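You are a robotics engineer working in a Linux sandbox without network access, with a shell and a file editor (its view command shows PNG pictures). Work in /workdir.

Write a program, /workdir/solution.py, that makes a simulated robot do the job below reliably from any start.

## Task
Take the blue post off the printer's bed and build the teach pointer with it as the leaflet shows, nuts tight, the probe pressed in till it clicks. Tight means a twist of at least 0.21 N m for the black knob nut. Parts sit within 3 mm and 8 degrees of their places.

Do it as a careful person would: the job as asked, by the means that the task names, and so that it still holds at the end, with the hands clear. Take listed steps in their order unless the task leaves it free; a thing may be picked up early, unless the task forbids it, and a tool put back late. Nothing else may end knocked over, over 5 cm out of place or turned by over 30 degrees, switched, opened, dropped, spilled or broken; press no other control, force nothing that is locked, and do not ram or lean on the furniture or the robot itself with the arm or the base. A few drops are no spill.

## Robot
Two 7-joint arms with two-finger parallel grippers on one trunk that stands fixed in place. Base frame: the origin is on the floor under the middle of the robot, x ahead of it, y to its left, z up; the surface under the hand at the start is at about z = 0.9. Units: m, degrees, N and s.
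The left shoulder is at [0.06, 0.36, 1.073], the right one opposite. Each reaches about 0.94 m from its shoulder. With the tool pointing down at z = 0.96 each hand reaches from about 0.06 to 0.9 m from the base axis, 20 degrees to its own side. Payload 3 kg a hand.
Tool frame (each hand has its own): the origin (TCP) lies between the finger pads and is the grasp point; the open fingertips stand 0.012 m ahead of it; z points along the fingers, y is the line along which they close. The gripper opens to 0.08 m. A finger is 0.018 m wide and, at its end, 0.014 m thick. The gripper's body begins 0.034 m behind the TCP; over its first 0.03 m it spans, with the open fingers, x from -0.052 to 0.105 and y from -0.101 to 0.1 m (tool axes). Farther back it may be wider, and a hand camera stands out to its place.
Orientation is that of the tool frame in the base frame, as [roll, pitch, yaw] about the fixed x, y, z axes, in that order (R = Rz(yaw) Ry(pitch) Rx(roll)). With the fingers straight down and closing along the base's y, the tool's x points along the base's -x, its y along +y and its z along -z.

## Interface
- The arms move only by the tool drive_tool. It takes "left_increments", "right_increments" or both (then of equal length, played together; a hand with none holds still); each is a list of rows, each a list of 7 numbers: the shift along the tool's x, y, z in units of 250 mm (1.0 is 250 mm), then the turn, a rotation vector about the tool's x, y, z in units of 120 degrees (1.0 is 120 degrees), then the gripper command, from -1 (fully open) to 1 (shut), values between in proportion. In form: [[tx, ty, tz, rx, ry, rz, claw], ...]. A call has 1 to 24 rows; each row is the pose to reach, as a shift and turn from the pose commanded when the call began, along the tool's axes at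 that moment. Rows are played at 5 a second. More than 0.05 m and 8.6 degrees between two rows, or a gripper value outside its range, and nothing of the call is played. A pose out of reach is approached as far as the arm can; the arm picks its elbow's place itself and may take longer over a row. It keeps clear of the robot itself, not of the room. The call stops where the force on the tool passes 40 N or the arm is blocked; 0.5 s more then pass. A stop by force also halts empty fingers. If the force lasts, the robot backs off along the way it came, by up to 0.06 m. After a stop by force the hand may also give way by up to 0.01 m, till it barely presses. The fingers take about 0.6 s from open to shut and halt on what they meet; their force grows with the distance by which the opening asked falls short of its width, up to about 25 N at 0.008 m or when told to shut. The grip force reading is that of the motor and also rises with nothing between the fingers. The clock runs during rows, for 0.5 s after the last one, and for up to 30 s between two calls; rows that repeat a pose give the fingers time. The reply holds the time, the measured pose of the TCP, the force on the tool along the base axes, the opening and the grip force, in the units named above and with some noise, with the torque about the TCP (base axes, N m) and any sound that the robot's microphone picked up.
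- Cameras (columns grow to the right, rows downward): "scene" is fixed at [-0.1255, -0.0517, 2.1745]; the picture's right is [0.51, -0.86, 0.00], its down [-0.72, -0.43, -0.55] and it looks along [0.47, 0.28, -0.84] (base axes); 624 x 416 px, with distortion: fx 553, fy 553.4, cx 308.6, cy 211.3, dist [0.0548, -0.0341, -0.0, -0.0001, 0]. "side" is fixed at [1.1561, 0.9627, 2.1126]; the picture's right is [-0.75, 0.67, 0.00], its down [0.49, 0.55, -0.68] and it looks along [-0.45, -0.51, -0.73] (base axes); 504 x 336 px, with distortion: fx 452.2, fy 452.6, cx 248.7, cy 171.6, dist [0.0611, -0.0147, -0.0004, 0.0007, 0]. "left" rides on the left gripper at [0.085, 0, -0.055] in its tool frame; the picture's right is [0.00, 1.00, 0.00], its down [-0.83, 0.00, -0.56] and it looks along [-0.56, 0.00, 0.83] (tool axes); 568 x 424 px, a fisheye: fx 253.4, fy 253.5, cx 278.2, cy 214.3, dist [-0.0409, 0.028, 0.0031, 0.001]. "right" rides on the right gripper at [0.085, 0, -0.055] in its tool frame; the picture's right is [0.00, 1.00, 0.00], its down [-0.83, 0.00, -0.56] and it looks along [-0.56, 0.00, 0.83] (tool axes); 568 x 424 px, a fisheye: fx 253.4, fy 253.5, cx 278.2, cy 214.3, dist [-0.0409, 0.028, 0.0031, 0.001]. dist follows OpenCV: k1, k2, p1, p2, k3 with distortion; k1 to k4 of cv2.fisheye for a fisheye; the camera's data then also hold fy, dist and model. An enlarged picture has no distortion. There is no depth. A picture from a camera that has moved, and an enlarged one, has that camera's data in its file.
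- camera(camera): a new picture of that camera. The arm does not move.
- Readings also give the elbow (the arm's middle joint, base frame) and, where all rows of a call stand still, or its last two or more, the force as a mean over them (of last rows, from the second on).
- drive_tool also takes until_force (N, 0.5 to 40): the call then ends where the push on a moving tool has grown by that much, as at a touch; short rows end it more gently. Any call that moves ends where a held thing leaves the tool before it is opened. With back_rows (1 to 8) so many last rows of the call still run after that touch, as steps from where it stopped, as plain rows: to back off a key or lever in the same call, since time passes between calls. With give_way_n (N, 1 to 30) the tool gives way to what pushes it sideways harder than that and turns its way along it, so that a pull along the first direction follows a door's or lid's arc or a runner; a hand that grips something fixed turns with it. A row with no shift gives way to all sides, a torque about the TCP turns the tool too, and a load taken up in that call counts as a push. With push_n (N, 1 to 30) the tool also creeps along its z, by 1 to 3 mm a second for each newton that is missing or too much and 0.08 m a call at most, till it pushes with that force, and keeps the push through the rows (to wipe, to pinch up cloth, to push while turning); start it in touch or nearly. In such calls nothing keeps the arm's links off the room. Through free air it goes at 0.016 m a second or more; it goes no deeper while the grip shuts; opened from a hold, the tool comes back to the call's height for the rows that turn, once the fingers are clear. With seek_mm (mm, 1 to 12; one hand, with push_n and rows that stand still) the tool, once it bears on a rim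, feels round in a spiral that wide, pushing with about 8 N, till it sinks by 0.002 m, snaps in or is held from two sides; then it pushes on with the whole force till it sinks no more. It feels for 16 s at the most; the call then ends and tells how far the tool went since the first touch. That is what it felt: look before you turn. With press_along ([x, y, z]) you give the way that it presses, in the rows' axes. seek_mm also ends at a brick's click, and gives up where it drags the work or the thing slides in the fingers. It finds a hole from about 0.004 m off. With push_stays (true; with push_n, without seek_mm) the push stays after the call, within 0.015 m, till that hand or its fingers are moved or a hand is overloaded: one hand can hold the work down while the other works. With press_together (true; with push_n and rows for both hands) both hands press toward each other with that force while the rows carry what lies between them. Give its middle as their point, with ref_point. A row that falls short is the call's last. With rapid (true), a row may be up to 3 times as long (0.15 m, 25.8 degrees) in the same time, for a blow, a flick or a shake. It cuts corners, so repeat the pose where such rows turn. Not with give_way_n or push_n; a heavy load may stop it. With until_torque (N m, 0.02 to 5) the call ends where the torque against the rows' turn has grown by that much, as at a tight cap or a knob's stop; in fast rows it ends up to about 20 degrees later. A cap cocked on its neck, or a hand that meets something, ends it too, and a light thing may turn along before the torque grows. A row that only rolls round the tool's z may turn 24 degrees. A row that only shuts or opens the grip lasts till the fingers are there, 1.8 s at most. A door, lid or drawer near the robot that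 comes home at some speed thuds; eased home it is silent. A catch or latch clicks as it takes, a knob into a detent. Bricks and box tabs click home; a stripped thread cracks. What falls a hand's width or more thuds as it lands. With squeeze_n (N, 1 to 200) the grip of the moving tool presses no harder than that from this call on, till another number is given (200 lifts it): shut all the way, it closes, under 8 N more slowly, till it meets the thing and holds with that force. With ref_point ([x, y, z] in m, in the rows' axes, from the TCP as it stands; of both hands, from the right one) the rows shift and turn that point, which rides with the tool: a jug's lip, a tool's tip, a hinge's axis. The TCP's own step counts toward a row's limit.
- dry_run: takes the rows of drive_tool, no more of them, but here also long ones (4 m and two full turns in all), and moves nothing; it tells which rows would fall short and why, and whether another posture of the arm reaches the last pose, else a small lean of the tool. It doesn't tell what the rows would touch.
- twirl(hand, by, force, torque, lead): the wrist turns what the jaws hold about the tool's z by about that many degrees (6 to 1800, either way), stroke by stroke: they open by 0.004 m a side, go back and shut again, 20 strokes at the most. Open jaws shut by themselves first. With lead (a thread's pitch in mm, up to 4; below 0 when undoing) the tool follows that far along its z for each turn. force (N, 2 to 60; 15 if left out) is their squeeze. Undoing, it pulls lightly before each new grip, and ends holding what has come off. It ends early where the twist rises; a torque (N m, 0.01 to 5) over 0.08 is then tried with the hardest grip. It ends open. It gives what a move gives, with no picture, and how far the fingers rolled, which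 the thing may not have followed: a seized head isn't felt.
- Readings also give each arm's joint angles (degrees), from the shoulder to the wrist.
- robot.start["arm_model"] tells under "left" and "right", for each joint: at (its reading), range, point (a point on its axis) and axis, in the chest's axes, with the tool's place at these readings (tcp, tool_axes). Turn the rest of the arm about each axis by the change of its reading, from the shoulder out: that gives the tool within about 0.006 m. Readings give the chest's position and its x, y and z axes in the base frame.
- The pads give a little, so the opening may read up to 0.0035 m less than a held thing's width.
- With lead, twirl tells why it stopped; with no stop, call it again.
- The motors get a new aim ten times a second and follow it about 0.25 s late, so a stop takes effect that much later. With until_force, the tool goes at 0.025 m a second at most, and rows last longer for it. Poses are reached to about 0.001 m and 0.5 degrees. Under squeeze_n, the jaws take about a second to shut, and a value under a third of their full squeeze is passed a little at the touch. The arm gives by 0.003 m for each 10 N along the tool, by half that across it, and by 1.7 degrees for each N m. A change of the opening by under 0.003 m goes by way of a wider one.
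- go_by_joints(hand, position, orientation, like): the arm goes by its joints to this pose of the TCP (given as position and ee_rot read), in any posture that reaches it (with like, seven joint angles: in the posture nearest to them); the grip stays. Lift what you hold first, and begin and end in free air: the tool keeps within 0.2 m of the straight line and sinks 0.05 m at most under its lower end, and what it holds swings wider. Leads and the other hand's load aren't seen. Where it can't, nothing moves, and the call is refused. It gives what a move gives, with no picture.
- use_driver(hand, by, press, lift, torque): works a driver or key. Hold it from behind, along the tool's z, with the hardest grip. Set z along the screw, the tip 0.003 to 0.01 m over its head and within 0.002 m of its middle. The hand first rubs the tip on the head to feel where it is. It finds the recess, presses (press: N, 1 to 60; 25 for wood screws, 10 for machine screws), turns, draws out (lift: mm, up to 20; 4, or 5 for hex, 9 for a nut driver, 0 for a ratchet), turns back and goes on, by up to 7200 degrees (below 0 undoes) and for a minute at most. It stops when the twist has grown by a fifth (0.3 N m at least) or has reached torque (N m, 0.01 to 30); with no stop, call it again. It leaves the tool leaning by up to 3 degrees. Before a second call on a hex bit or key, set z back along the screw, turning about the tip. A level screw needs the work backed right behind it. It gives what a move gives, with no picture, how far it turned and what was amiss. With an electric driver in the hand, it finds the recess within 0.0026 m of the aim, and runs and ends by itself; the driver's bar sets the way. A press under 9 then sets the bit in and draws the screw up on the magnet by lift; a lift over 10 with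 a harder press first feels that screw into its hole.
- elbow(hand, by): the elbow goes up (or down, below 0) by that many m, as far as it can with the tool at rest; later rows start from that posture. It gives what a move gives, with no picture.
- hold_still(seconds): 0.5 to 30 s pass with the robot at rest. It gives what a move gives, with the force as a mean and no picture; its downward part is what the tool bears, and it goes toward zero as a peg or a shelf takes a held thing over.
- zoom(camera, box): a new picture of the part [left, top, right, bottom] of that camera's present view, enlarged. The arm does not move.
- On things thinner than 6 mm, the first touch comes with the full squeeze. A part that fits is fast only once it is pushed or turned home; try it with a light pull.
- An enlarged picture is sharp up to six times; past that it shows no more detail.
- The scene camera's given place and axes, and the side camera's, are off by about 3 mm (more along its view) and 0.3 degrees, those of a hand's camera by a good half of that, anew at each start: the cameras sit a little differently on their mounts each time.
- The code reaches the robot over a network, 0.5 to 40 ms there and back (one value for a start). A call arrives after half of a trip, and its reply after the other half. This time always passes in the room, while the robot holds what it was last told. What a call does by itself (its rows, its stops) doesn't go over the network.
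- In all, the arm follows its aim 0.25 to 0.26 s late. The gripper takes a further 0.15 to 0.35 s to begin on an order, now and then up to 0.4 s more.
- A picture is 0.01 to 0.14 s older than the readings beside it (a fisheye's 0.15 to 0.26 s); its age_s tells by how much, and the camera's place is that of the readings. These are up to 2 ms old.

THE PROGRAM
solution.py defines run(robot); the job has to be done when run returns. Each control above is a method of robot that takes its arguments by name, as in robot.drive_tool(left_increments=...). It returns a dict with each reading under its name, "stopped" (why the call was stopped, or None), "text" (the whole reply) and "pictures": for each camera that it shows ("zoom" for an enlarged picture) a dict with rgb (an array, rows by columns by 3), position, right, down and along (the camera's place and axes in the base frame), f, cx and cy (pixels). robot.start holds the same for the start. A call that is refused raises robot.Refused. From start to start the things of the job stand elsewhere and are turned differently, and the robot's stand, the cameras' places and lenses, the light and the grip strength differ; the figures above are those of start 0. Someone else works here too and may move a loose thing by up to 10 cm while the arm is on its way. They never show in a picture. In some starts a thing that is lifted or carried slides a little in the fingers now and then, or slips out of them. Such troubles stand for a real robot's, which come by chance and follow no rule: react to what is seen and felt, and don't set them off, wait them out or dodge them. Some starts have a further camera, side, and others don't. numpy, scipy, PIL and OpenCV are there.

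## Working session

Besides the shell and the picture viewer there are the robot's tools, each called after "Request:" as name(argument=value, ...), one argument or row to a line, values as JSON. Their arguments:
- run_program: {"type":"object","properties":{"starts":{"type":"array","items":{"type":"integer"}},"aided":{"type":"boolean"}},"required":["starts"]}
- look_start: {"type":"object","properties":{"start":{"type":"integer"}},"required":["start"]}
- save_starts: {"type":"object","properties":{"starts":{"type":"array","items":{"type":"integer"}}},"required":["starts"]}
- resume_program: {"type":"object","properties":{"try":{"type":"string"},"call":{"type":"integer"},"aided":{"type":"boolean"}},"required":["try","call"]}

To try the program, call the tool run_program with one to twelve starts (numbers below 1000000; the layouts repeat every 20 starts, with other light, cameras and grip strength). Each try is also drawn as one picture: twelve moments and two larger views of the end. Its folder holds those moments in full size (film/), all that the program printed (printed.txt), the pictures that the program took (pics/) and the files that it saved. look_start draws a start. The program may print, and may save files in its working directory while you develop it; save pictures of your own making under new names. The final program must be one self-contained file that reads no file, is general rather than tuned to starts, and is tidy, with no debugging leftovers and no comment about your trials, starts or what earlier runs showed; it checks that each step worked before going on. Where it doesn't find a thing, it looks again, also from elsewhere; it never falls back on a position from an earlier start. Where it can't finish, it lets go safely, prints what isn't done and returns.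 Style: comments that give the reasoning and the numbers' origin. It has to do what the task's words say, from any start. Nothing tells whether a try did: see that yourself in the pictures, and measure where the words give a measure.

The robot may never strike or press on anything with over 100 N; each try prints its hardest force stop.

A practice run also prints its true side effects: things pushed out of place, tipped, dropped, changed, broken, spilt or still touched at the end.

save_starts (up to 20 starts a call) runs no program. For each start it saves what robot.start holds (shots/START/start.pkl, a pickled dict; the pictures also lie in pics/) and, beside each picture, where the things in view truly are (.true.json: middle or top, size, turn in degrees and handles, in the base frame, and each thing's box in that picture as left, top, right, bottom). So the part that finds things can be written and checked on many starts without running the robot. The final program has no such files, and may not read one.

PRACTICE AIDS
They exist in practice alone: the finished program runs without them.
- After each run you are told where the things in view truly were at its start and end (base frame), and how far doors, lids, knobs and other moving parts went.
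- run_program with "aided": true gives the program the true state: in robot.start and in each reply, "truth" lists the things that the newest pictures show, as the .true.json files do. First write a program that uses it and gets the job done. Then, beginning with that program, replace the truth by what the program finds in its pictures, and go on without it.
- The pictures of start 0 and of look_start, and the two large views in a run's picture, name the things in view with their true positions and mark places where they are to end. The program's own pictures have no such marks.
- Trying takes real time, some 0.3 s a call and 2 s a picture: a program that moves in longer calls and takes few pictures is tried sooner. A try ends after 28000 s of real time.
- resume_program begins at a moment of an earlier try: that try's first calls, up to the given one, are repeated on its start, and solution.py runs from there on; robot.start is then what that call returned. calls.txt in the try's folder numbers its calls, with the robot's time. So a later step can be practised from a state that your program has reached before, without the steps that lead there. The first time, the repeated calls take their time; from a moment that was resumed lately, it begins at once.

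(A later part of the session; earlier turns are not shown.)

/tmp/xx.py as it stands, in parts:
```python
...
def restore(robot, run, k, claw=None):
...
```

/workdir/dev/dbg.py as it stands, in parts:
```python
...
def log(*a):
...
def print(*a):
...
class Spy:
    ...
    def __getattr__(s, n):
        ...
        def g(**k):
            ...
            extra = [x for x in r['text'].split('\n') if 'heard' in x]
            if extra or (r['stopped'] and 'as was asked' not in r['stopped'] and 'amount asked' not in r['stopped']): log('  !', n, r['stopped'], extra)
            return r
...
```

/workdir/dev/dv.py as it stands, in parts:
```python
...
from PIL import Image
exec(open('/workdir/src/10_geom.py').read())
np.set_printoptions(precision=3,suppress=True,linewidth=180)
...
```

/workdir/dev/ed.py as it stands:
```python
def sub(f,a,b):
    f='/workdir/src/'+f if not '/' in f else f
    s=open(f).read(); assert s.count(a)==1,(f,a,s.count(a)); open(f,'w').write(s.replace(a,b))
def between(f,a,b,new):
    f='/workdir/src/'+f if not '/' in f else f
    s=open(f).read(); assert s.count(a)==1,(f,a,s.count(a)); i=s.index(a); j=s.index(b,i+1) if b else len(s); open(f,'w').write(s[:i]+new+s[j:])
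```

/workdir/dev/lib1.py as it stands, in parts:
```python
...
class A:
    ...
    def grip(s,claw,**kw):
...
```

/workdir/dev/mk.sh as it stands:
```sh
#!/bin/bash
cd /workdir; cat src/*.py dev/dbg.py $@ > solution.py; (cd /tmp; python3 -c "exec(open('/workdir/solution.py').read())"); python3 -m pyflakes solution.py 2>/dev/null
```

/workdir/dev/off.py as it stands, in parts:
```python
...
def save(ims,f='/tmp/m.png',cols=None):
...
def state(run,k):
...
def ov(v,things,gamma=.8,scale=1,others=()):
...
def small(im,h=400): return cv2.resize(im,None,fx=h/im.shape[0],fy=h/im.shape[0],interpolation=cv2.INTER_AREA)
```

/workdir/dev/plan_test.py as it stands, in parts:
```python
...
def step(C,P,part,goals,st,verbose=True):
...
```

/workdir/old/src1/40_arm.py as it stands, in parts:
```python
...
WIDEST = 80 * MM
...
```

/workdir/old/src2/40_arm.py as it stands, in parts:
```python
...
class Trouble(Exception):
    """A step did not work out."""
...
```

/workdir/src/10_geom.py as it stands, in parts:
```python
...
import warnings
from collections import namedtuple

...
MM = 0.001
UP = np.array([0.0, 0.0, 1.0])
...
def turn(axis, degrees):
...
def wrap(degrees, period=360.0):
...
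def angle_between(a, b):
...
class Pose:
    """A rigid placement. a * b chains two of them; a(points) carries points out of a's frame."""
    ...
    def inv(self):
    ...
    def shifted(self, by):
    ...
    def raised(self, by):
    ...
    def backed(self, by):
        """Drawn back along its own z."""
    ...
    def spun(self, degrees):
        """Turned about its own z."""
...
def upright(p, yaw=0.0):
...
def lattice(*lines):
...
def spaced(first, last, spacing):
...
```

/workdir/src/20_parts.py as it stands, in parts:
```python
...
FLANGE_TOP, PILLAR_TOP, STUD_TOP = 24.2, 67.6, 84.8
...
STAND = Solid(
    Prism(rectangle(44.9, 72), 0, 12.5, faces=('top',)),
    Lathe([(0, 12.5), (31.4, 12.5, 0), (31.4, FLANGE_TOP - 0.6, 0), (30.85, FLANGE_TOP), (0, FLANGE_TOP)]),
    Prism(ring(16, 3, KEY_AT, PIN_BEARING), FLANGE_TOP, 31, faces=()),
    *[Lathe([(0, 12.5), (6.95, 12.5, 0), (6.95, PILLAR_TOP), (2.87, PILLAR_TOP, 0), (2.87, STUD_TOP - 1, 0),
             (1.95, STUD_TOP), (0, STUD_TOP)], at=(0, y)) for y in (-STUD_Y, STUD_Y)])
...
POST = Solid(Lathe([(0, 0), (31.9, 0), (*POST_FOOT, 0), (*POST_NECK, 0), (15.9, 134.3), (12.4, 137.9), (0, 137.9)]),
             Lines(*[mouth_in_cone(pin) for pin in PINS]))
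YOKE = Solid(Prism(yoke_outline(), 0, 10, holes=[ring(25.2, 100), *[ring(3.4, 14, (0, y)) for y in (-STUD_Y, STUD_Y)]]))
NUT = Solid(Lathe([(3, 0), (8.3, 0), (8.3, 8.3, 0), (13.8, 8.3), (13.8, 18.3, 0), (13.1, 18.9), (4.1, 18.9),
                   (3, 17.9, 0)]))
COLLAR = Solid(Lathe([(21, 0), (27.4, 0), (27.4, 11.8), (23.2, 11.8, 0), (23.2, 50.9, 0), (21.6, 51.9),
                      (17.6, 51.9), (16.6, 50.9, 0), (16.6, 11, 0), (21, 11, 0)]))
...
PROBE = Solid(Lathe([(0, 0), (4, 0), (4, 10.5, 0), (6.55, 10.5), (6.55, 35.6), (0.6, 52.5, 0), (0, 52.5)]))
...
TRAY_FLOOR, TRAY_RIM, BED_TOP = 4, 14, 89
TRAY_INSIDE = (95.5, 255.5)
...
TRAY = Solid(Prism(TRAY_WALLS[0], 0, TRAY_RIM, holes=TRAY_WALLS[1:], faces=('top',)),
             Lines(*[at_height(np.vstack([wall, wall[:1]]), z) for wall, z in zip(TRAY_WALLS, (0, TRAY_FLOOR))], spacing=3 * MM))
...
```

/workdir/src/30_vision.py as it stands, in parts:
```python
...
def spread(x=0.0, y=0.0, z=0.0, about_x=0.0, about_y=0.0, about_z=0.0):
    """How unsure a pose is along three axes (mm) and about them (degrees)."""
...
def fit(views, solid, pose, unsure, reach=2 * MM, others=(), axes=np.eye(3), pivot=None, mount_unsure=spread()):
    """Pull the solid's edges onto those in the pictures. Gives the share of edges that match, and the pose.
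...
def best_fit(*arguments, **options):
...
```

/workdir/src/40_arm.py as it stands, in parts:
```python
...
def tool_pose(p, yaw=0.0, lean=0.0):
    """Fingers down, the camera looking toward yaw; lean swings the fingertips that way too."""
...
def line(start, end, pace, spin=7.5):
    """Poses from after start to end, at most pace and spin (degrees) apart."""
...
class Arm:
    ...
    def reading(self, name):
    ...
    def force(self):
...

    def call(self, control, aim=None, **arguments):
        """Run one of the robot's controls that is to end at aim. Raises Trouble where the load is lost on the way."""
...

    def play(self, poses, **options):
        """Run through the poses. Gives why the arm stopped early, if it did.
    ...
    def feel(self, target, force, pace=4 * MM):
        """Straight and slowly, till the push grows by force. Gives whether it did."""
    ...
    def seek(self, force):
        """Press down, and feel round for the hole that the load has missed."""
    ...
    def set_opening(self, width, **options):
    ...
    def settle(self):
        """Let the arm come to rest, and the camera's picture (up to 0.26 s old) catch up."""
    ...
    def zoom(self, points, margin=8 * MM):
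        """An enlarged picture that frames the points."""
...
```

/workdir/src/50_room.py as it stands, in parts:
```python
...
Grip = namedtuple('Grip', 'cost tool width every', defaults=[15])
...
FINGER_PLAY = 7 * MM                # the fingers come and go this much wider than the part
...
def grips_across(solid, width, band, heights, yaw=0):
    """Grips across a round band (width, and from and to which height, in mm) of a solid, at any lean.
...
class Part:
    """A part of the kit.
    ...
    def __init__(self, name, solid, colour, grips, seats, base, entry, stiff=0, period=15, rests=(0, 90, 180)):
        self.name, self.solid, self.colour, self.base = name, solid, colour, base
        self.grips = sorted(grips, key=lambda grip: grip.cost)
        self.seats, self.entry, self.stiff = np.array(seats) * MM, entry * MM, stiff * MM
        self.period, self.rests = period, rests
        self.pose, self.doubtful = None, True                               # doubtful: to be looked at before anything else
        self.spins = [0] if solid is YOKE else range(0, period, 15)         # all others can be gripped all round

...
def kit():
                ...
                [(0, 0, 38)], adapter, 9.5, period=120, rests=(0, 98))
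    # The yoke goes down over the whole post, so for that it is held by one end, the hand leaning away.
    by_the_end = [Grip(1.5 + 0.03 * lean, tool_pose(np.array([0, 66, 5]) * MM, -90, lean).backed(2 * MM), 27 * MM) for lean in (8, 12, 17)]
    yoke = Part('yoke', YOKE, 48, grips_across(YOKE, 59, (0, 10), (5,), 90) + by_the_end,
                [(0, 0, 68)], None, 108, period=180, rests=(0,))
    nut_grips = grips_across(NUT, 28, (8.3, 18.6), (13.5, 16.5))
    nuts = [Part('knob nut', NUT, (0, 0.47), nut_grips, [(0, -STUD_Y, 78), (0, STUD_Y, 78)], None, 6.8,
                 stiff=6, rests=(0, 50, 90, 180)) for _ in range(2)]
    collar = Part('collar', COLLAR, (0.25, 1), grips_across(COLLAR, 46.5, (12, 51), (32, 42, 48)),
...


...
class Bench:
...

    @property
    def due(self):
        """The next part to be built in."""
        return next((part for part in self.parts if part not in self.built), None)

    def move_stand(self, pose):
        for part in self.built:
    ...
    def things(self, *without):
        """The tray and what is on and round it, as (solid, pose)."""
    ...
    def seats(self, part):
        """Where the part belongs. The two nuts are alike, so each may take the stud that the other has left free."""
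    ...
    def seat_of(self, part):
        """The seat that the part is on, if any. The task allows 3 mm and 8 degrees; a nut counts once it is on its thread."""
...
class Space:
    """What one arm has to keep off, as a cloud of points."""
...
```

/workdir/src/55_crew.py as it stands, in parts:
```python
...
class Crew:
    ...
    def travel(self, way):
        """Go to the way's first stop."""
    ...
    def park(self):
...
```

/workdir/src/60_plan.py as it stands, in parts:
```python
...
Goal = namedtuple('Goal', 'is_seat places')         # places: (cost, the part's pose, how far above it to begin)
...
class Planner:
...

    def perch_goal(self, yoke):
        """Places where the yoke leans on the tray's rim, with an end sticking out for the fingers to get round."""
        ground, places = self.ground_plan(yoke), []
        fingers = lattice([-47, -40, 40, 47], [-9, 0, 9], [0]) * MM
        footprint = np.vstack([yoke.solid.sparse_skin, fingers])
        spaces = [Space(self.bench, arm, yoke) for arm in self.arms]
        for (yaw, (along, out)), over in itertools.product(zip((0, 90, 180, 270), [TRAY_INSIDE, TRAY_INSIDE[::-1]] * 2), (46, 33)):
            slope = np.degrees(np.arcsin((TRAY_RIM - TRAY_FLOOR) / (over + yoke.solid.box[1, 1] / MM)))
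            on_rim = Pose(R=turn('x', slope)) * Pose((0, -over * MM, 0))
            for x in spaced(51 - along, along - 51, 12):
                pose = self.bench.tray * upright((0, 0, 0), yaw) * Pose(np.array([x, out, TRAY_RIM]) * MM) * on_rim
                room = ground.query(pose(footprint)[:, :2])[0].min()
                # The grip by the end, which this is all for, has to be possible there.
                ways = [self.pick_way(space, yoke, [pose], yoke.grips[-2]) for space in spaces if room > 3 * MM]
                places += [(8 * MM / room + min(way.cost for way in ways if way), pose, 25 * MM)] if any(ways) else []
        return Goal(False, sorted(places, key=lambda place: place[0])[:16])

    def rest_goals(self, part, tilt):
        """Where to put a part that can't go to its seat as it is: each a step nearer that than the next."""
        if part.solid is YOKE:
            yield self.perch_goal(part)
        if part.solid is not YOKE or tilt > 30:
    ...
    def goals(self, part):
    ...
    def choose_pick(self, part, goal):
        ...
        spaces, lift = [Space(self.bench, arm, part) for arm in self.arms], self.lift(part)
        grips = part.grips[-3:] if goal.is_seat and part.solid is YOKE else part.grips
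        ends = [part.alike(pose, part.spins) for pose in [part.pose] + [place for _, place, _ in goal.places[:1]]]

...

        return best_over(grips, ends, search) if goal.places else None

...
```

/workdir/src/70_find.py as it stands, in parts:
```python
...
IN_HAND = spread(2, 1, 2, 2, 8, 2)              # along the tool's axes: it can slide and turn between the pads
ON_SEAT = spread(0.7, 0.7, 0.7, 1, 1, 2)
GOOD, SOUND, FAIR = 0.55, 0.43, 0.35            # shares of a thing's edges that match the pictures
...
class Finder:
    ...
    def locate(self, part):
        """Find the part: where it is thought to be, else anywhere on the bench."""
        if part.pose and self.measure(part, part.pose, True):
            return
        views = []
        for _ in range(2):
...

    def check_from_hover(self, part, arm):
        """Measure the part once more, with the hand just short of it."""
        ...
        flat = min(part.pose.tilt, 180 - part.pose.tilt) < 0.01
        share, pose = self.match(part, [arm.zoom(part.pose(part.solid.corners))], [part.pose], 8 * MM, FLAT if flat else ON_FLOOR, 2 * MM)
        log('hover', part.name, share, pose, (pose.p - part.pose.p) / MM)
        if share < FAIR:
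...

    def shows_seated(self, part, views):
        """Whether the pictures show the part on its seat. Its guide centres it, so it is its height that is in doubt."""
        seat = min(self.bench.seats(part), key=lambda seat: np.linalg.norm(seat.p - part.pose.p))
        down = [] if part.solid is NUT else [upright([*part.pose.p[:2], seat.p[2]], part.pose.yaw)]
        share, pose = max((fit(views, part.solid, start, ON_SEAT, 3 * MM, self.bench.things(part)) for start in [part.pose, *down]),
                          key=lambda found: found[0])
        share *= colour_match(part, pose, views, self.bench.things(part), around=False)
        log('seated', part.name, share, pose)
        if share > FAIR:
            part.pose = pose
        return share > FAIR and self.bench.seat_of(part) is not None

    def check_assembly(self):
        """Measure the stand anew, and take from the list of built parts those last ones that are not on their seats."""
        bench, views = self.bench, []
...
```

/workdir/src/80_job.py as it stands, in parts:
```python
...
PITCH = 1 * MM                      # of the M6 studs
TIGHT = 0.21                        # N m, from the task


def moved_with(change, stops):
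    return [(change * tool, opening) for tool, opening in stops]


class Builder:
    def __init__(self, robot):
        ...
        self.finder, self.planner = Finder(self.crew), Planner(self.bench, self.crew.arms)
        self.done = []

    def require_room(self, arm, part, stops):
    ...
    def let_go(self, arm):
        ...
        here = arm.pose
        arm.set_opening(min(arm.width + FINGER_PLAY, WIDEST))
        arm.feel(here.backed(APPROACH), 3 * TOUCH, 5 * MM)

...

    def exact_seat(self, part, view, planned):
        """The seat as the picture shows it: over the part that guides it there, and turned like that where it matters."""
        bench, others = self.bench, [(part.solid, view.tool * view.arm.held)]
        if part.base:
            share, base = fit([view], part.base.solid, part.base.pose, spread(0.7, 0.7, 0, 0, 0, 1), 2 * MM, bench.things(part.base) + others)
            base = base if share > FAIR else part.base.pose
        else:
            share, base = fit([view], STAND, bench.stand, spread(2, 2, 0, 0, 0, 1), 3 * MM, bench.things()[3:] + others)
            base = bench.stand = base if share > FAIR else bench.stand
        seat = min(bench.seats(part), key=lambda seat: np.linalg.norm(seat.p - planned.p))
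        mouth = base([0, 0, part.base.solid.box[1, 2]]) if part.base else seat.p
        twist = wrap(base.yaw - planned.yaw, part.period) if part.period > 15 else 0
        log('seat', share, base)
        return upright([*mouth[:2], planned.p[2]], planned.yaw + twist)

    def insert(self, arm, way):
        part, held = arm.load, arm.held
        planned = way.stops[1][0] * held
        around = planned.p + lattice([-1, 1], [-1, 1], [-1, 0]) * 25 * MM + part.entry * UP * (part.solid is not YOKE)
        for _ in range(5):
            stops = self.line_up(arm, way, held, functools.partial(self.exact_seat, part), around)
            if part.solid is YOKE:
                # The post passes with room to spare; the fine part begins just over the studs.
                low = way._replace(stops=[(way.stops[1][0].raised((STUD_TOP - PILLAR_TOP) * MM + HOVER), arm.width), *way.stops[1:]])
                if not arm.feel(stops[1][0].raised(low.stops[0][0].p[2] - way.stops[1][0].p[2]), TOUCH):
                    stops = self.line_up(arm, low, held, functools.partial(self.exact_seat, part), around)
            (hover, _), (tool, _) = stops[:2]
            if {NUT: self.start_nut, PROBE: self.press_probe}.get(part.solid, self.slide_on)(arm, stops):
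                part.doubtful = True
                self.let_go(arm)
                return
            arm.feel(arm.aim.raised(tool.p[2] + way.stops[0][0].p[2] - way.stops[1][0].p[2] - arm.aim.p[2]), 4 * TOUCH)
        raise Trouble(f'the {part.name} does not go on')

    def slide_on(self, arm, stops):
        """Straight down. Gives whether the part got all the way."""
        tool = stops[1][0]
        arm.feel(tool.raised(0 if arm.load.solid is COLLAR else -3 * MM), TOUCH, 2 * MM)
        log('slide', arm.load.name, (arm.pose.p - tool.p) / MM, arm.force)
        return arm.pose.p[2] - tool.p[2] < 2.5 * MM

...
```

```bash
cd /workdir; export OMP_NUM_THREADS=1; cat > /tmp/e1.py <<'EOF'
exec(open('/workdir/dev/ed.py').read())
# --- grips for the seat
sub('50_room.py', """        self.grips = sorted(grips, key=lambda grip: grip.cost)
""", """        self.grips = self.seat_grips = grips
""")
between('50_room.py', "    # The yoke goes down over the whole post", "    nut_grips =", """    # The yoke goes down over the whole post, so for that it is held by one end, the hand leaning away.
    by_the_end = [Grip(cost, tool_pose(np.array([0, 66, 5]) * MM, -90, lean).backed(2 * MM), 27 * MM)
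                  for cost, lean in ((1.8, 12), (2.0, 17), (2.6, 8))]
    yoke = Part('yoke', YOKE, 48, grips_across(YOKE, 59, (0, 10), (5,), 90) + by_the_end,
                [(0, 0, 68)], None, 108, period=180, rests=(0,))
    yoke.seat_grips = by_the_end
""")
sub('60_plan.py', "        grips = part.grips[-3:] if goal.is_seat and part.solid is YOKE else part.grips\n", "")
sub('60_plan.py', "        return best_over(grips, ends, search) if goal.places else None", "        return best_over(part.seat_grips if goal.is_seat else part.grips, ends, search) if goal.places else None")
between('60_plan.py', "    def perch_goal(self, yoke):", "    def rest_goals(", '''    def perch_goal(self, yoke):
        """Places where the yoke leans on the tray's rim, with an end sticking out for the fingers to get round."""
        ground, places = self.ground_plan(yoke), []
        fingers = lattice([-47, -40, 40, 47], [-9, 0, 9], [0]) * MM
        footprint = np.vstack([yoke.solid.sparse_skin, fingers])
        spaces = [Space(self.bench, arm, yoke) for arm in self.arms]
        for (yaw, (along, out)), over in itertools.product(zip((0, 90, 180, 270), [TRAY_INSIDE, TRAY_INSIDE[::-1]] * 2), (46, 33)):
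            slope = np.degrees(np.arcsin((TRAY_RIM - TRAY_FLOOR) / (over + yoke.solid.box[1, 1] / MM)))
            on_rim = Pose(R=turn('x', slope)) * Pose((0, -over * MM, 0))
            for x in spaced(51 - along, along - 51, 12):
                pose = self.bench.tray * upright((0, 0, 0), yaw) * Pose(np.array([x, out, TRAY_RIM]) * MM) * on_rim
                room = ground.query(pose(footprint)[:, :2])[0].min()
                if room < 3 * MM or (yoke.pose and np.linalg.norm(pose.p - yoke.pose.p) < 30 * MM):
                    continue
                # The grip by the end, which this is all for, has to be possible there; with a choice of leans, if may be.
                ways = [[self.pick_way(space, yoke, [pose], grip) for space in spaces] for grip in yoke.seat_grips[:2]]
                costs = [min([way.cost for way in both if way], default=12) for both in ways]
                places += [(8 * MM / room + np.mean(costs), pose, 25 * MM)] * (min(costs) < 12)
        return Goal(False, sorted(places, key=lambda place: place[0])[:16])

''')
# --- seats
between('70_find.py', "    def check_assembly(self):", None, '''    def confirm_seated(self, part):
        """The same from up to three sides."""
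        views = []
        for _ in range(3):
            views.append(self.look_at(part.pose(part.solid.corners), views, 0.17 + part.solid.radius, (40, 55, 25, 70)))
            if self.shows_seated(part, views[-2:]):
                return True
        return False

    def check_assembly(self):
        """Measure the stand anew, and take from the list of built parts those last ones that are not on their seats."""
        bench, views = self.bench, []
        for _ in range(2):
            views.append(self.look_at(bench.stand(STAND.corners), views, 0.24, (45, 55, 35, 65)))
        share, pose = best_fit(views, STAND, [bench.stand.spun(yaw) for yaw in range(-12, 13, 3)], 18 * MM, 3 * MM, FLAT, bench.things()[3:])
        log('stand', share, pose)
        if share > FAIR:
            bench.move_stand(pose)
        while bench.built and not self.confirm_seated(bench.built[-1]):
            bench.built.pop().doubtful = True
''')
between('70_find.py', "    def shows_seated(self, part, views):", "    def confirm_seated(", '''    def shows_seated(self, part, views):
        """Whether the pictures show the part on its seat. Its guide centres it, so it is its height that is in doubt."""
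        bench, before = self.bench, part.pose
        seat = min(bench.seats(part), key=lambda seat: np.linalg.norm(seat.p - before.p))
        starts = [before, upright(np.r_[seat.p[:2], before.p[2] if part.solid is NUT else seat.p[2]], before.yaw)]
        share, part.pose = max((fit(views, part.solid, start, ON_SEAT, 3 * MM, bench.things(part)) for start in starts),
                               key=lambda found: found[0])
        share *= colour_match(part, part.pose, views, bench.things(part), around=False)
        log('seated', part.name, share, part.pose)
        seated = share > FAIR and bench.seat_of(part) is not None
        part.pose, part.doubtful = upright(starts[1].p, part.pose.yaw) if seated else before, not seated
        return seated

''')
sub('70_find.py', '''        """Find the part: where it is thought to be, else anywhere on the bench."""
        if part.pose and self.measure(part, part.pose, True):
            return
''', '''        """Find the part: on its seat, where it is thought to be, else anywhere on the bench."""
        guess = part.pose
        for seat in self.bench.seats(part) if part is self.bench.due else ():
            if not guess or np.linalg.norm((guess.p - seat.p)[:2]) < 10 * MM:
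                part.pose = guess or seat
                if self.confirm_seated(part):
                    return
        part.pose = guess
        if guess and self.measure(part, guess, True):
            return
''')
between('80_job.py', "    def exact_seat(self", None, '''    def exact_seat(self, part, view, planned):
        """The seat as the picture shows it: over the part that guides it there, and turned like that where it matters."""
        bench, others = self.bench, [(part.solid, view.tool * view.arm.held)]
        if part.base:
            share, base = fit([view], part.base.solid, part.base.pose, spread(0.7, 0.7, 0, 0, 0, 1), 2 * MM, bench.things(part.base) + others)
            base = base if share > FAIR else part.base.pose
        else:
            share, base = fit([view], STAND, bench.stand, spread(2, 2, 0, 0, 0, 1), 3 * MM, bench.things()[3:] + others)
            base = base if share > FAIR else bench.stand
            bench.move_stand(base)
        seat = min(bench.seats(part), key=lambda seat: np.linalg.norm(seat.p - planned.p))
        mouth = base([0, 0, part.base.solid.box[1, 2]]) if part.base else seat.p
        twist = wrap(base.yaw - planned.yaw, part.period) if part.period > 15 else 0
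        log('seat', share, base)
        return upright([*mouth[:2], planned.p[2]], planned.yaw + twist)

    def insert(self, arm, way):
        part, held = arm.load, arm.held
        planned = way.stops[1][0] * held
        around = planned.p + lattice([-1, 1], [-1, 1], [-1, 0]) * 25 * MM + part.entry * UP * (part.solid is not YOKE)
        for _ in range(4):
            stops = self.line_up(arm, way, held, functools.partial(self.exact_seat, part), around)
            gap = self.lower(arm, planned.p[2])
            if part.solid is NUT:
                done = gap < part.stiff + SEATED and self.start_nut(arm, stops)
            elif part.solid is PROBE:
                done = gap < part.stiff + SEATED and self.press_probe(arm, planned.p[2])
            else:
                # Once on its guide a part needs no more help, and pulling it off again could cock it.
                done = gap < (STUD_TOP - PILLAR_TOP) * MM - 4 * MM if part.solid is YOKE else gap < part.entry - 3.5 * MM
            if done:
                self.let_go(arm)
                arm.settle()
                self.finder.shows_seated(part, [arm.zoom(part.pose(part.solid.corners))])
                return
            rise = max(gap, part.entry * (part.solid is not YOKE)) + HOVER
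            arm.feel(arm.aim.raised(rise - height_of_load(arm) + planned.p[2]), 4 * TOUCH)
            way = way._replace(stops=[(way.stops[1][0].raised(rise), arm.width), *way.stops[1:]])
        raise Trouble(f'the {part.name} does not go on')

    def lower(self, arm, level):
        """Straight down to the level, feeling round for the way in where the load stops on a rim. Gives how high it stays."""
        part = arm.load
        beyond = 0 if part.solid is COLLAR else 3 * MM
        arm.feel(arm.aim.raised(level + part.stiff - beyond - height_of_load(arm)), TOUCH, (1.2 if part.stiff else 2) * MM)
        log('lowered', part.name, (height_of_load(arm) - level) / MM, arm.force)
        for _ in range(2):
            if height_of_load(arm) - level > part.stiff + SEATED:
                self.finder.check_in_hand(arm)          # it may only have slid in the fingers
            if height_of_load(arm) - level > part.stiff + SEATED:
                arm.seek(1.5 * TOUCH)
                log('sought', part.name, (height_of_load(arm) - level) / MM, arm.force, arm.reply['stopped'])
        return height_of_load(arm) - level

    def press_probe(self, arm, level):
        """Through the catch in the cap's bore. Gives whether that clicked."""
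        # The catch gives at about 12 N, and the probe slides in the fingers at about 20 N.
        for _ in range(3):
            arm.feel(arm.aim.raised(level - 6 * MM - height_of_load(arm)), max(17 - abs(arm.force[2]), 3), 0.8 * MM)
            log('press', (height_of_load(arm) - level) / MM, arm.force, arm.reply['stopped'])
            clicked = arm.heard_click
            arm.feel(arm.pose, 5 * TOUCH)               # takes the push off
            self.finder.check_in_hand(arm)
            if clicked or height_of_load(arm) - level < 1.2 * MM:
                return True
        return False

    # ------------------------------------------------------------ the nuts

    def screw(self, arm, centre, degrees, **options):
        """Turn clockwise about the stud, going down with its thread. Gives whether the twist stopped that."""
        poses = [turned_about(centre, -a, arm.aim).raised(-PITCH * a / 360) for a in spaced(0, degrees, 8)[1:]]
        return bool(arm.play(poses, **options))

    def start_nut(self, arm, stops):
        """Turn the nut, which is on the stud's tip, on to the thread. Gives whether it then holds against a light pull."""
        self.screw(arm, (arm.pose * arm.held).p, angle_between(stops[1][0].R[:, 1], stops[2][0].R[:, 1]), until_torque=0.15)
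        log('nut turned', arm.force, arm.reply['stopped'])
        return True

    def run_down(self, arm, nut, seat, tool, stroke):
        """Stroke after stroke, from the tool pose on. Gives whether the twist got to TIGHT in two strokes running."""
        firm = 0
        for _ in range(int((nut.pose.p[2] - seat.p[2] + 2 * MM) / PITCH * 360 / stroke) + 3):
            # A strong gripper is held back, lest it turn the stand along or strip the thread.
            arm.set_opening(0, squeeze_n=NUT_SQUEEZE)
            if abs(arm.opening - arm.width) > 4 * MM:
                break
            stopped = self.screw(arm, nut.pose.p, stroke, until_torque=1.05 * TIGHT)
            turned = angle_between(arm.aim.R[:, 1], tool.R[:, 1])
            log('stroke', stopped, turned, arm.reading('torque'), arm.force, arm.opening, arm.reading('grasp_force'))
            firm = firm + 1 if stopped else 0
            if stopped and turned < stroke - 8:
                self.screw(arm, nut.pose.p, min(30, stroke - turned))       # on till the pads slip, for a margin
                log('slip', arm.reading('torque'), arm.force)
            sunk = min(PITCH * turned / 360, nut.pose.p[2] - seat.p[2])
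            nut.pose, tool = nut.pose.raised(-sunk), tool.raised(-sunk)
            if firm == 2:
                break
            arm.set_opening(arm.width + FINGER_PLAY, squeeze_n=FULL_SQUEEZE)
            arm.play(line(arm.aim, tool, 20 * MM, 18) + [tool], rapid=True)
        self.let_go(arm)
        return firm == 2

    def tighten(self, nut):
        """The post keeps the hand from turning round, so the nut is turned in strokes."""
        seat = self.bench.seat_of(nut)
        way = self.planner.stroke_way(nut, seat)
        if not way:
            raise Trouble('there is no room to turn the nut')
        log('strokes', way)
        arm, (tool, opening), (turned, _) = way.arm, *way.stops[1:3]
        arm.width = opening - FINGER_PLAY
        self.crew.travel(way)
        self.finder.check_from_hover(nut, arm, ON_STUD)
        tool = tool.shifted(nut.pose.p - seat.p)
        self.close_in(arm, tool)
        nut.tight = self.run_down(arm, nut, seat, tool, angle_between(tool.R[:, 1], turned.R[:, 1]))
        nut.tries += 1
        if not nut.tight and nut.tries < 3:
            nut.doubtful = True
            raise Trouble('the nut has not got tight')

    # ------------------------------------------------------------ the steps

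    def attempt(self, step, *arguments):
        """Run a step. Gives whether it went without trouble; if not, the next try will go about it another way."""
        try:
            step(*arguments)
            return True
        except Trouble as trouble:
            print('Trouble:', trouble)
            if self.crew.working:
                self.crew.working.arm.mishaps.append(self.crew.working.stops[0][0])
            return False

    def persist(self, step, *arguments, tries):
        for _ in range(tries):
            if self.attempt(step, *arguments):
                return
            self.free_hands()
        raise Trouble(f'no success in {tries} tries')

    def look_round(self):
        """Find the bench, set the cameras right, and find the parts on the tray."""
        bench, finder, post = self.bench, self.finder, self.bench.parts[1]
        finder.find_bench()
        for arm in self.crew.arms:
            self.persist(finder.calibrate, arm, tries=3)
        views = finder.survey()
        share, bench.tray = fit(views, TRAY, bench.tray, FLAT, 6 * MM)
        log('tray', share, bench.tray)
        finder.take_stock(views, post)
        for part in bench.parts:
            if part.doubtful and part is not post:
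                self.attempt(finder.locate, part)

    def take_off_bed(self, post):
        if post.doubtful and not self.finder.find_post_on_bed(post):
            self.finder.locate(post)
        if self.bench.bed.inv()(post.pose.p)[0] > -0.12 and not self.move_on(post, self.planner.rest_goals(post, post.pose.tilt)):
            post.doubtful = True
            raise Trouble('the blue post cannot be gripped on the bed')

    def make_room(self, part):
        if not any(self.move_on(other, self.planner.rest_goals(other, other.pose.tilt)) for other in self.planner.in_the_way(part)):
            part.doubtful = True
            raise Trouble(f'the {part.name} cannot be gripped where it is')

    def advance(self, part):
        """One step with the part that is due: to its seat if it can go there as it lies, else to where it can be gripped better."""
        if part.doubtful or not part.pose:
            self.finder.locate(part)
        if not self.bench.seat_of(part):
            if not self.move_on(part, self.planner.goals(part)):
                self.make_room(part)
            return
        if part.solid is NUT:
            self.tighten(part)
        self.bench.built.append(part)
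        # Tightening drags the stand a little.
        if part.solid is NUT or not self.bench.due:
            self.finder.check_assembly()

    def recover(self, thoroughly):
        """After a mishap other things may have moved, too."""
        self.free_hands()
        if self.bench.built:
            self.attempt(self.finder.check_assembly)
        if thoroughly:
            self.attempt(lambda: self.finder.take_stock(self.finder.survey()))

    def build(self):
        self.look_round()
        self.persist(self.take_off_bed, self.bench.parts[1], tries=6)
        mishaps = 0
        for _ in range(MOST_STEPS):
            if self.bench.due and not self.attempt(self.advance, self.bench.due):
                mishaps += 1
                self.recover(mishaps % 2 == 0)


def run(robot):
    builder = Builder(robot)
    builder.attempt(builder.build)
    builder.free_hands()
    builder.attempt(builder.crew.park)
    bench = builder.bench
    undone = [f'the {part.name} is not built in' for part in bench.parts if part not in bench.built]
    undone += [f'a {part.name} may not be tight' for part in bench.built if part.solid is NUT and not part.tight]
    print('Not done: ' + '; '.join(undone) if undone else 'The teach pointer is built.')
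''')
sub('80_job.py', '''TIGHT = 0.21                        # N m, from the task
''', '''TIGHT = 0.21                        # N m, from the task
NUT_SQUEEZE, FULL_SQUEEZE = 26, 200 # N; the pads slip on a knob at some 0.012 N m for each newton
SEATED = 2.3 * MM                   # a load that stops no higher than this over its seat is on it
MOST_STEPS = 60                     # a job without mishaps takes about 22
''')
sub('80_job.py', '''class Builder:''', '''def height_of_load(arm):
    return arm.pose(arm.held.p)[2]


class Builder:''')
sub('80_job.py', "        self.done = []\n", "")
sub('80_job.py', "        arm.set_opening(min(arm.width + FINGER_PLAY, WIDEST))\n", "        arm.set_opening(min(arm.width + FINGER_PLAY, WIDEST), squeeze_n=FULL_SQUEEZE)\n")
sub('50_room.py', """        self.spins = [0]""", """        self.tight, self.tries = False, 0                                   # of a nut
        self.spins = [0]""")
sub('70_find.py', '''    def check_from_hover(self, part, arm):''', '''    def check_from_hover(self, part, arm, unsure=None):''')
sub('70_find.py', '''        share, pose = self.match(part, [arm.zoom(part.pose(part.solid.corners))], [part.pose], 8 * MM, FLAT if flat else ON_FLOOR, 2 * MM)
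''', '''        unsure = unsure if unsure is not None else FLAT if flat else ON_FLOOR
        share, pose = self.match(part, [arm.zoom(part.pose(part.solid.corners))], [part.pose], 8 * MM, unsure, 2 * MM)
''')
sub('70_find.py', "ON_SEAT = ", "ON_STUD = spread(3, 3, 0.3)\nON_SEAT = ")
sub('40_arm.py', '''    def call(self, control''', '''    @property
    def heard_click(self):
        return any('heard' in line and ('snap' in line or 'click' in line) for line in self.reply['text'].split('\\n'))

    def call(self, control''')
EOF
python3 /tmp/e1.py && sh dev/mk.sh; grep -rh "heard" runs/*/log.txt runs/*/printed.txt 2>/dev/null | sed -E 's/^\[[^]]*\]//' | cut -c1-200 | sort | uniq -c | sort -rn | head -20
```

```text
      1 r push t=746.1 [ 553.3   26.7 1112.1] F [-1.4 -1.4  7. ] T [0.02, 0.0, 0.0] w 0.0124 22.0 [ -3  17  47  96 -13  72  47] heard: snap
      1    ! go_by_joints stopped (left hand): the held thing left the tool; the commanded pose is now the measured one ['heard: thud']
```

```bash
cd /workdir; export OMP_NUM_THREADS=1; cat > /tmp/e2.py <<'EOF'
exec(open('/workdir/dev/ed.py').read())
between('80_job.py', "    def build(self):", "def run(robot):", '''    def assemble(self):
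        bench, mishaps = self.bench, Counter()
        for _ in range(MOST_STEPS):
            part = bench.due
            if not part or mishaps[part] == MOST_MISHAPS:
                return
            if not self.attempt(self.advance, part):
                mishaps[part] += 1
                self.recover(mishaps[part] % 2 == 0)

    def build(self):
        self.look_round()
        self.persist(self.take_off_bed, self.bench.parts[1], tries=MOST_MISHAPS)
        self.assemble()


''')
sub('80_job.py', "MOST_STEPS = 60                     # a job without mishaps takes about 22\n", "MOST_STEPS = 70                     # a job without mishaps takes about 22\nMOST_MISHAPS = 8                    # with one part\n")
sub('10_geom.py', "import namedtuple", "import Counter, namedtuple")
sub('dev/dbg.py', "log('  !', n, r['stopped'], extra)", "log('  !', n, r['stopped'], extra, r.get('heard'))")
EOF
python3 /tmp/e2.py; cat > /tmp/t.py <<'EOF'
exec(open('/workdir/dev/off.py').read())
def log(*a): print('   ',*[('(%.1f %.1f %.1f y%.1f t%.1f)'%(*((x.p-B.stand.p)*1000),x.yaw,x.tilt)) if isinstance(x,Pose) else (round(x,2) if isinstance(x,float) else x) for x in a])
def test(run,ks,idx,pose=None,built=None):
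    global B
    v,C,B=state(run,ks[-1]); vs=[state(run,k)[0] for k in ks]; F=Finder(C); p=B.parts[idx]
    B.built=B.parts[:idx]
    p.pose=pose(B) if pose else p.pose
    print(run,ks,p.name,F.shows_seated(p,vs))
seat=lambda i,dz=0,k=0:(lambda B:B.stand*Pose(B.parts[i].seats[k]+[0,0,dz*MM]))
for ks in ([86],[87],[86,87]): 
    test('030_start1',ks,5,seat(5)); test('030_start1',ks,5,seat(5,13))
    test('030_start1',ks,6,seat(6)); test('030_start1',ks,7,seat(7))
for ks in ([56],[57],[56,57]):
    test('030_start1',ks,2,seat(2)); test('030_start1',ks,5,seat(5)); test('030_start1',ks,3,seat(3)); test('030_start1',ks,3,seat(3,6))
for ks in ([61],[62],[61,62]):
    test('030_start1',ks,3,seat(3,5.8)); test('030_start1',ks,3,seat(3,0))
EOF
python3 /tmp/t.py
```

```text
    seated collar 0.25 (-0.0 0.5 78.0 y-0.0 t0.2)
030_start1 [86] collar False
    seated collar 0.19 (0.2 0.4 90.9 y-0.0 t0.1)
030_start1 [86] collar False
    seated cap 0.0 (0.0 0.0 152.0 y-0.0 t0.0)
030_start1 [86] cap False
    seated probe 0.0 (0.0 0.0 181.0 y-0.0 t0.0)
030_start1 [86] probe False
    seated collar 0.24 (-0.0 0.1 77.9 y-0.0 t0.1)
030_start1 [87] collar False
    seated collar 0.24 (-0.0 0.1 77.9 y-0.0 t0.1)
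030_start1 [87] collar False
    seated cap 0.0 (-0.3 0.2 152.0 y-0.0 t0.1)
030_start1 [87] cap False
    seated probe 0.0 (0.0 -0.0 181.0 y-0.0 t0.0)
030_start1 [87] probe False
    seated collar 0.28 (-0.2 0.4 77.9 y-0.0 t0.2)
030_start1 [86, 87] collar False
    seated collar 0.28 (-0.2 0.4 77.9 y-0.0 t0.2)
030_start1 [86, 87] collar False
    seated cap 0.0 (-0.3 0.2 152.0 y-0.0 t0.1)
030_start1 [86, 87] cap False
    seated probe 0.0 (0.0 -0.0 181.0 y-0.0 t0.0)
030_start1 [86, 87] probe False
    seated yoke 0.9 (0.1 0.2 67.3 y-0.3 t0.4)
030_start1 [56] yoke True
    seated collar 0.08 (-0.2 -0.1 78.3 y-0.1 t0.1)
030_start1 [56] collar False
    seated knob nut 0.0 (-0.2 -58.7 78.1 y-0.1 t0.0)
030_start1 [56] knob nut False
    seated knob nut 0.0 (-0.2 -58.7 84.0 y-0.1 t0.0)
030_start1 [56] knob nut False
    seated yoke 0.81 (-0.3 0.0 67.6 y0.3 t0.6)
030_start1 [57] yoke True
    seated collar 0.12 (-0.1 -0.0 78.2 y-0.1 t0.3)
030_start1 [57] collar False
    seated knob nut 0.01 (-0.1 -58.7 78.0 y-0.1 t0.0)
030_start1 [57] knob nut False
    seated knob nut 0.01 (-0.1 -58.7 84.0 y-0.1 t0.0)
030_start1 [57] knob nut False
    seated yoke 0.61 (-0.2 -0.0 67.4 y0.3 t0.6)
030_start1 [56, 57] yoke True
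    seated collar 0.16 (-0.3 0.1 78.4 y-0.1 t0.2)
030_start1 [56, 57] collar False
    seated knob nut 0.01 (-0.2 -58.7 78.0 y-0.1 t0.0)
030_start1 [56, 57] knob nut False
    seated knob nut 0.02 (-0.1 -58.7 84.0 y-0.1 t0.0)
030_start1 [56, 57] knob nut False
    seated knob nut 0.84 (0.6 -58.6 83.7 y0.3 t0.0)
030_start1 [61] knob nut True
    seated knob nut 0.14 (0.3 -58.7 78.0 y0.3 t0.0)
030_start1 [61] knob nut False
    seated knob nut 0.78 (0.2 -58.6 83.6 y0.3 t0.0)
030_start1 [62] knob nut True
    seated knob nut 0.22 (0.3 -58.9 78.0 y0.3 t0.0)
030_start1 [62] knob nut False
    seated knob nut 0.8 (0.4 -58.6 83.4 y0.3 t0.0)
030_start1 [61, 62] knob nut True
    seated knob nut 0.17 (0.2 -58.8 78.0 y0.3 t0.0)
030_start1 [61, 62] knob nut False
```

```bash
cd /workdir; export OMP_NUM_THREADS=1; cat > /tmp/t2.py <<'EOF'
exec(open('/workdir/dev/off.py').read())
ims=[]
for k in (86,87):
    v,C,B=state('030_start1',k); p=B.parts[5]; pose=B.stand*Pose(p.seats[0])
    print([ (t['name'],np.round((np.array(t['centre'])-B.stand.p)*1000),t['tilt']) for t in v.d['truth'] if 'collar' in t['name'] or 'blue' in t['name'] or 'nut' in t['name']])
    print([(q.name,q.pose and np.round((q.pose.p-B.stand.p)*1000,1)) for q in B.parts])
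    sh,ps=fit([v],COLLAR,pose,ON_SEAT,3*MM,B.things(p)); print(sh,colour_match(p,ps,[v],B.things(p),False))
    ims+= [small(ov(v,[]),480),small(ov(v,[(COLLAR,pose),(POST,B.parts[1].pose)]),480)]
save(ims,cols=2)
EOF
python3 /tmp/t2.py
```

```text
[('blue printed part', array([ -4.,   3., 107.]), 0), ('grip collar', array([ -4.,   4., 104.]), 0), ('black knob nut', array([-1., 61., 88.]), 0), ('black knob nut', array([ -5., -55.,  88.]), 0)]
[('pin adapter', array([-1.1,  2. , 25.2])), ('blue post', array([-0.9,  1.4, 37.5])), ('yoke', array([-1.2,  1.1, 67.3])), ('knob nut', array([ -1.9, -57.1,  82.2])), ('knob nut', array([-2.8, 61.3, 80.5])), ('collar', array([ -1.4,   2.1, 102.8])), ('cap', array([-56.4, 111.7,   0. ])), ('probe', array([  29.3, -203.6,    0. ])), ('guard', array([ -73.9, -139.7,    0. ]))]
0.2529182879377432 1
[('blue printed part', array([ -4.,   3., 107.]), 0), ('grip collar', array([ -4.,   4., 104.]), 0), ('black knob nut', array([-1., 61., 88.]), 0), ('black knob nut', array([ -5., -55.,  88.]), 0)]
[('pin adapter', array([-1.1,  2. , 25.2])), ('blue post', array([-0.9,  1.4, 37.5])), ('yoke', array([-1.2,  1.1, 67.3])), ('knob nut', array([ -1.9, -57.1,  82.2])), ('knob nut', array([-2.8, 61.3, 80.5])), ('collar', array([ -1.4,   2.1, 102.8])), ('cap', array([-56.4, 111.7,   0. ])), ('probe', array([  29.3, -203.6,    0. ])), ('guard', array([ -73.9, -139.7,    0. ]))]
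0.24187725631768953 1
```

View /tmp/m.png

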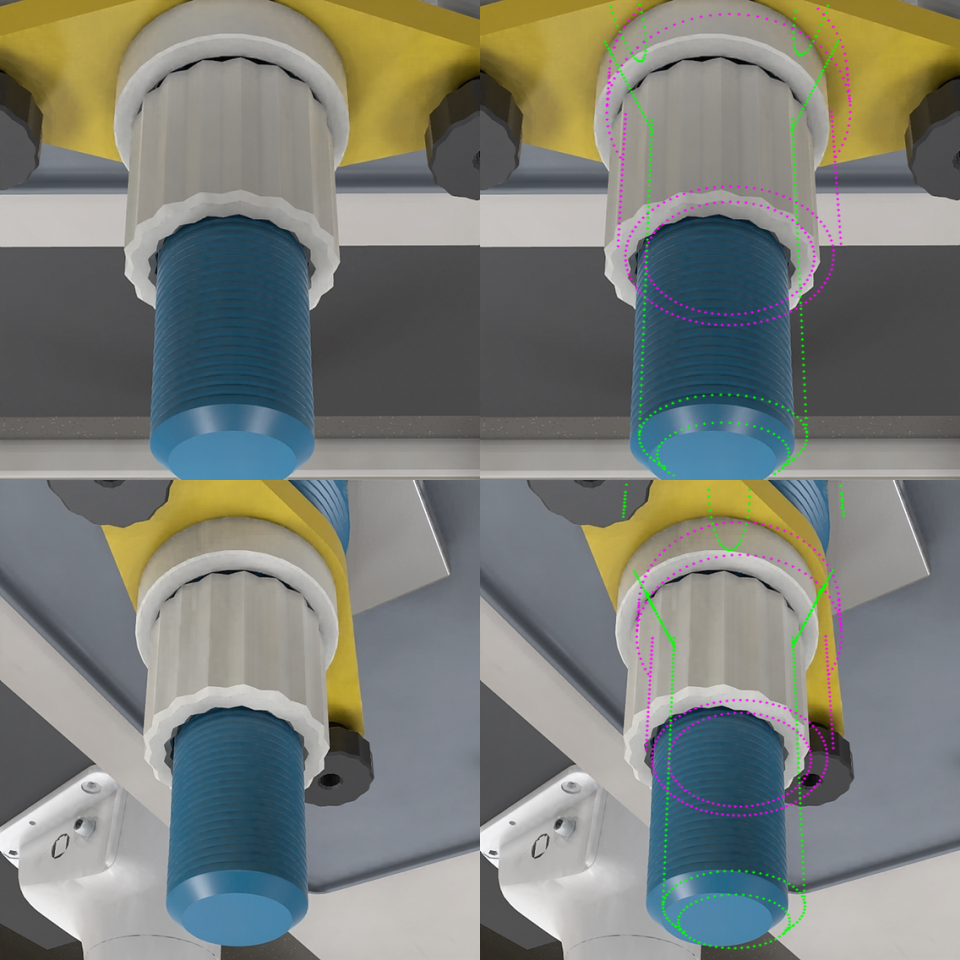

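```bash
cd /workdir; export OMP_NUM_THREADS=1; cat > /tmp/t3.py <<'EOF'
exec(open('/tmp/t.py').read().split('seat=lambda')[0])
def seat(i,dz=0):
    def f(B):
        for p in B.parts[:5]: p.pose=p.pose.shifted(np.array([-3,2,0])*MM)
        B.stand=B.stand.shifted(np.array([-4,3.3,0])*MM); return B.stand*Pose(B.parts[i].seats[0]+[0,0,dz*MM])
    return f
for ks in ([86],[87],[86,87]): 
    test('030_start1',ks,5,seat(5)); test('030_start1',ks,5,seat(5,19))
EOF
python3 /tmp/t3.py
cat > /tmp/e3.py <<'EOF'
exec(open('/workdir/dev/ed.py').read())
sub('80_job.py', """                self.finder.shows_seated(part, [arm.zoom(part.pose(part.solid.corners))])
""", """                if not self.finder.shows_seated(part, [arm.zoom(part.pose(part.solid.corners))]):
                    self.finder.check_assembly()
""")
EOF
python3 /tmp/e3.py
cat > /tmp/x.py <<'EOF'
@guarded
def run(robot):
    b,arm=restore(robot,'030_start1',81); B=b.bench
    for p,k in zip(B.parts[:5],(0,0,0,0,1)):
        p.pose=B.stand*upright(p.seats[k],p.pose.yaw); B.built.append(p); p.tight=True
    b.finder.check_assembly()
    b.assemble(); b.free_hands(); b.crew.park(); log('END',[p.name for p in B.built])
EOF
cat dev/res.py /tmp/x.py > /tmp/xx.py; sh dev/mk.sh /tmp/xx.py; ls runs/030_start1 | grep -v pkl; sed -n 636,643p runs/030_start1/calls.txt | cut -c1-150
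```

```text
    seated collar 0.57 (-0.4 0.2 78.1 y-0.0 t0.2)
030_start1 [86] collar True
    seated collar 0.57 (-0.4 0.2 78.1 y-0.0 t0.2)
030_start1 [86] collar True
    seated collar 0.66 (-0.6 0.3 77.6 y-0.0 t0.2)
030_start1 [87] collar True
    seated collar 0.66 (-0.6 0.3 77.6 y-0.0 t0.2)
030_start1 [87] collar True
    seated collar 0.66 (-0.7 0.2 77.6 y-0.0 t0.4)
030_start1 [86, 87] collar True
    seated collar 0.66 (-0.7 0.2 77.6 y-0.0 t0.4)
030_start1 [86, 87] collar True
calls.txt
film
film.png
log.txt
pics
printed.txt
solution.py
636 1140.9 s drive_tool
637 1142.2 s drive_tool
638 1145.3 s drive_tool
639 1146.9 s drive_tool
640 1149.4 s drive_tool
641 1159.0 s drive_tool
642 1160.8 s go_by_joints
643 1162.5 s go_by_joints
```

Request:
resume_program(
  try="030_start1",
  call=640,
  aided=true,
)

```text
start 1: the program ran to its end; ended at 1382 s after 144 calls; force stops 0; side effects: none; picture: runs/034_start1/film.png
truly, at the start (base frame, m): blue printed part middle [0.717, 0.008, 1.058], turned 12.0 degrees; pin adapter middle [0.3, 0.17, 0.915], turned -70.0 degrees; clamp yoke middle [0.385, 0.14, 0.919], turned -90.0 degrees; grip collar middle [0.404, -0.144, 0.93], turned -43.0 degrees; nose cap middle [0.295, 0.09, 0.923], turned -90.0 degrees; tip guard middle [0.277, -0.161, 0.927], turned -60.0 degrees; black knob nut middle [0.254, -0.252, 0.913], turned -140.0 degrees; black knob nut middle [0.418, -0.345, 0.909], turned -6.0 degrees; steel probe middle [0.38, -0.225, 0.93], turned -90.0 degrees; stop key middle [0.6, -0.294, 1.061], slid to -0.0 (shut 0.0, open 0.003); head cable chain middle [0.707, 0.058, 1.22], slid to 0.0 (shut 0.0, open 0.055); print key middle [0.6, -0.257, 1.061], slid to -0.0 (shut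 0.0, open 0.003); feed key middle [0.6, -0.294, 1.03], slid to -0.0 (shut 0.0, open 0.003); heat key middle [0.6, -0.257, 1.03], slid to -0.0 (shut 0.0, open 0.003); home key middle [0.6, -0.294, 0.999], slid to -0.0 (shut 0.0, open 0.003); filament printer middle [0.752, -0.049, 1.181], turned -90.0 degrees
truly, at the end (base frame, m): blue printed part middle [0.348, -0.018, 1.011], turned 149.0 degrees; pin adapter middle [0.348, -0.018, 0.941], turned -92.0 degrees; clamp yoke middle [0.348, -0.018, 0.977], turned -92.0 degrees; grip collar middle [0.348, -0.018, 1.008], turned -16.0 degrees; nose cap middle [0.347, -0.017, 1.075], turned -113.0 degrees; tip guard middle [0.346, -0.017, 1.118], turned -46.0 degrees; black knob nut middle [0.35, 0.04, 0.992], turned -63.0 degrees; black knob nut middle [0.346, -0.076, 0.992], turned -52.0 degrees; steel probe middle [0.347, -0.018, 1.111], turned -47.0 degrees; pointer leaflet middle [0.328, 0.513, 1.033], turned -89.0 degrees; bed adhesive spray middle [0.53, 0.69, 1.012], turned -70.0 degrees
truly, parts that move: stop key slides from 0 (shut) to 3 (open) mm: -0 at the start, -0 to -0 on the way, -0 at the end; head cable chain slides from 0 (shut) to 55 (open) mm: 0 at the start, 0 to 0 on the way, 0 at the end; print key slides from 0 (shut) to 3 (open) mm: -0 at the start, -0 to -0 on the way, -0 at the end; feed key slides from 0 (shut) to 3 (open) mm: -0 at the start, -0 to -0 on the way, -0 at the end; heat key slides from 0 (shut) to 3 (open) mm: -0 at the start, -0 to -0 on the way, -0 at the end; home key slides from 0 (shut) to 3 (open) mm: -0 at the start, -0 to -0 on the way, -0 at the end; printer gantry slides from 0 (shut) to 168 (open) mm: 0 at the start, 0 to 0.1 on the way, 0.1 at the end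; print bed slides from 0 (shut) to 170 (open) mm: 170 at the start, 170 to 170 on the way, 170 at the end
```

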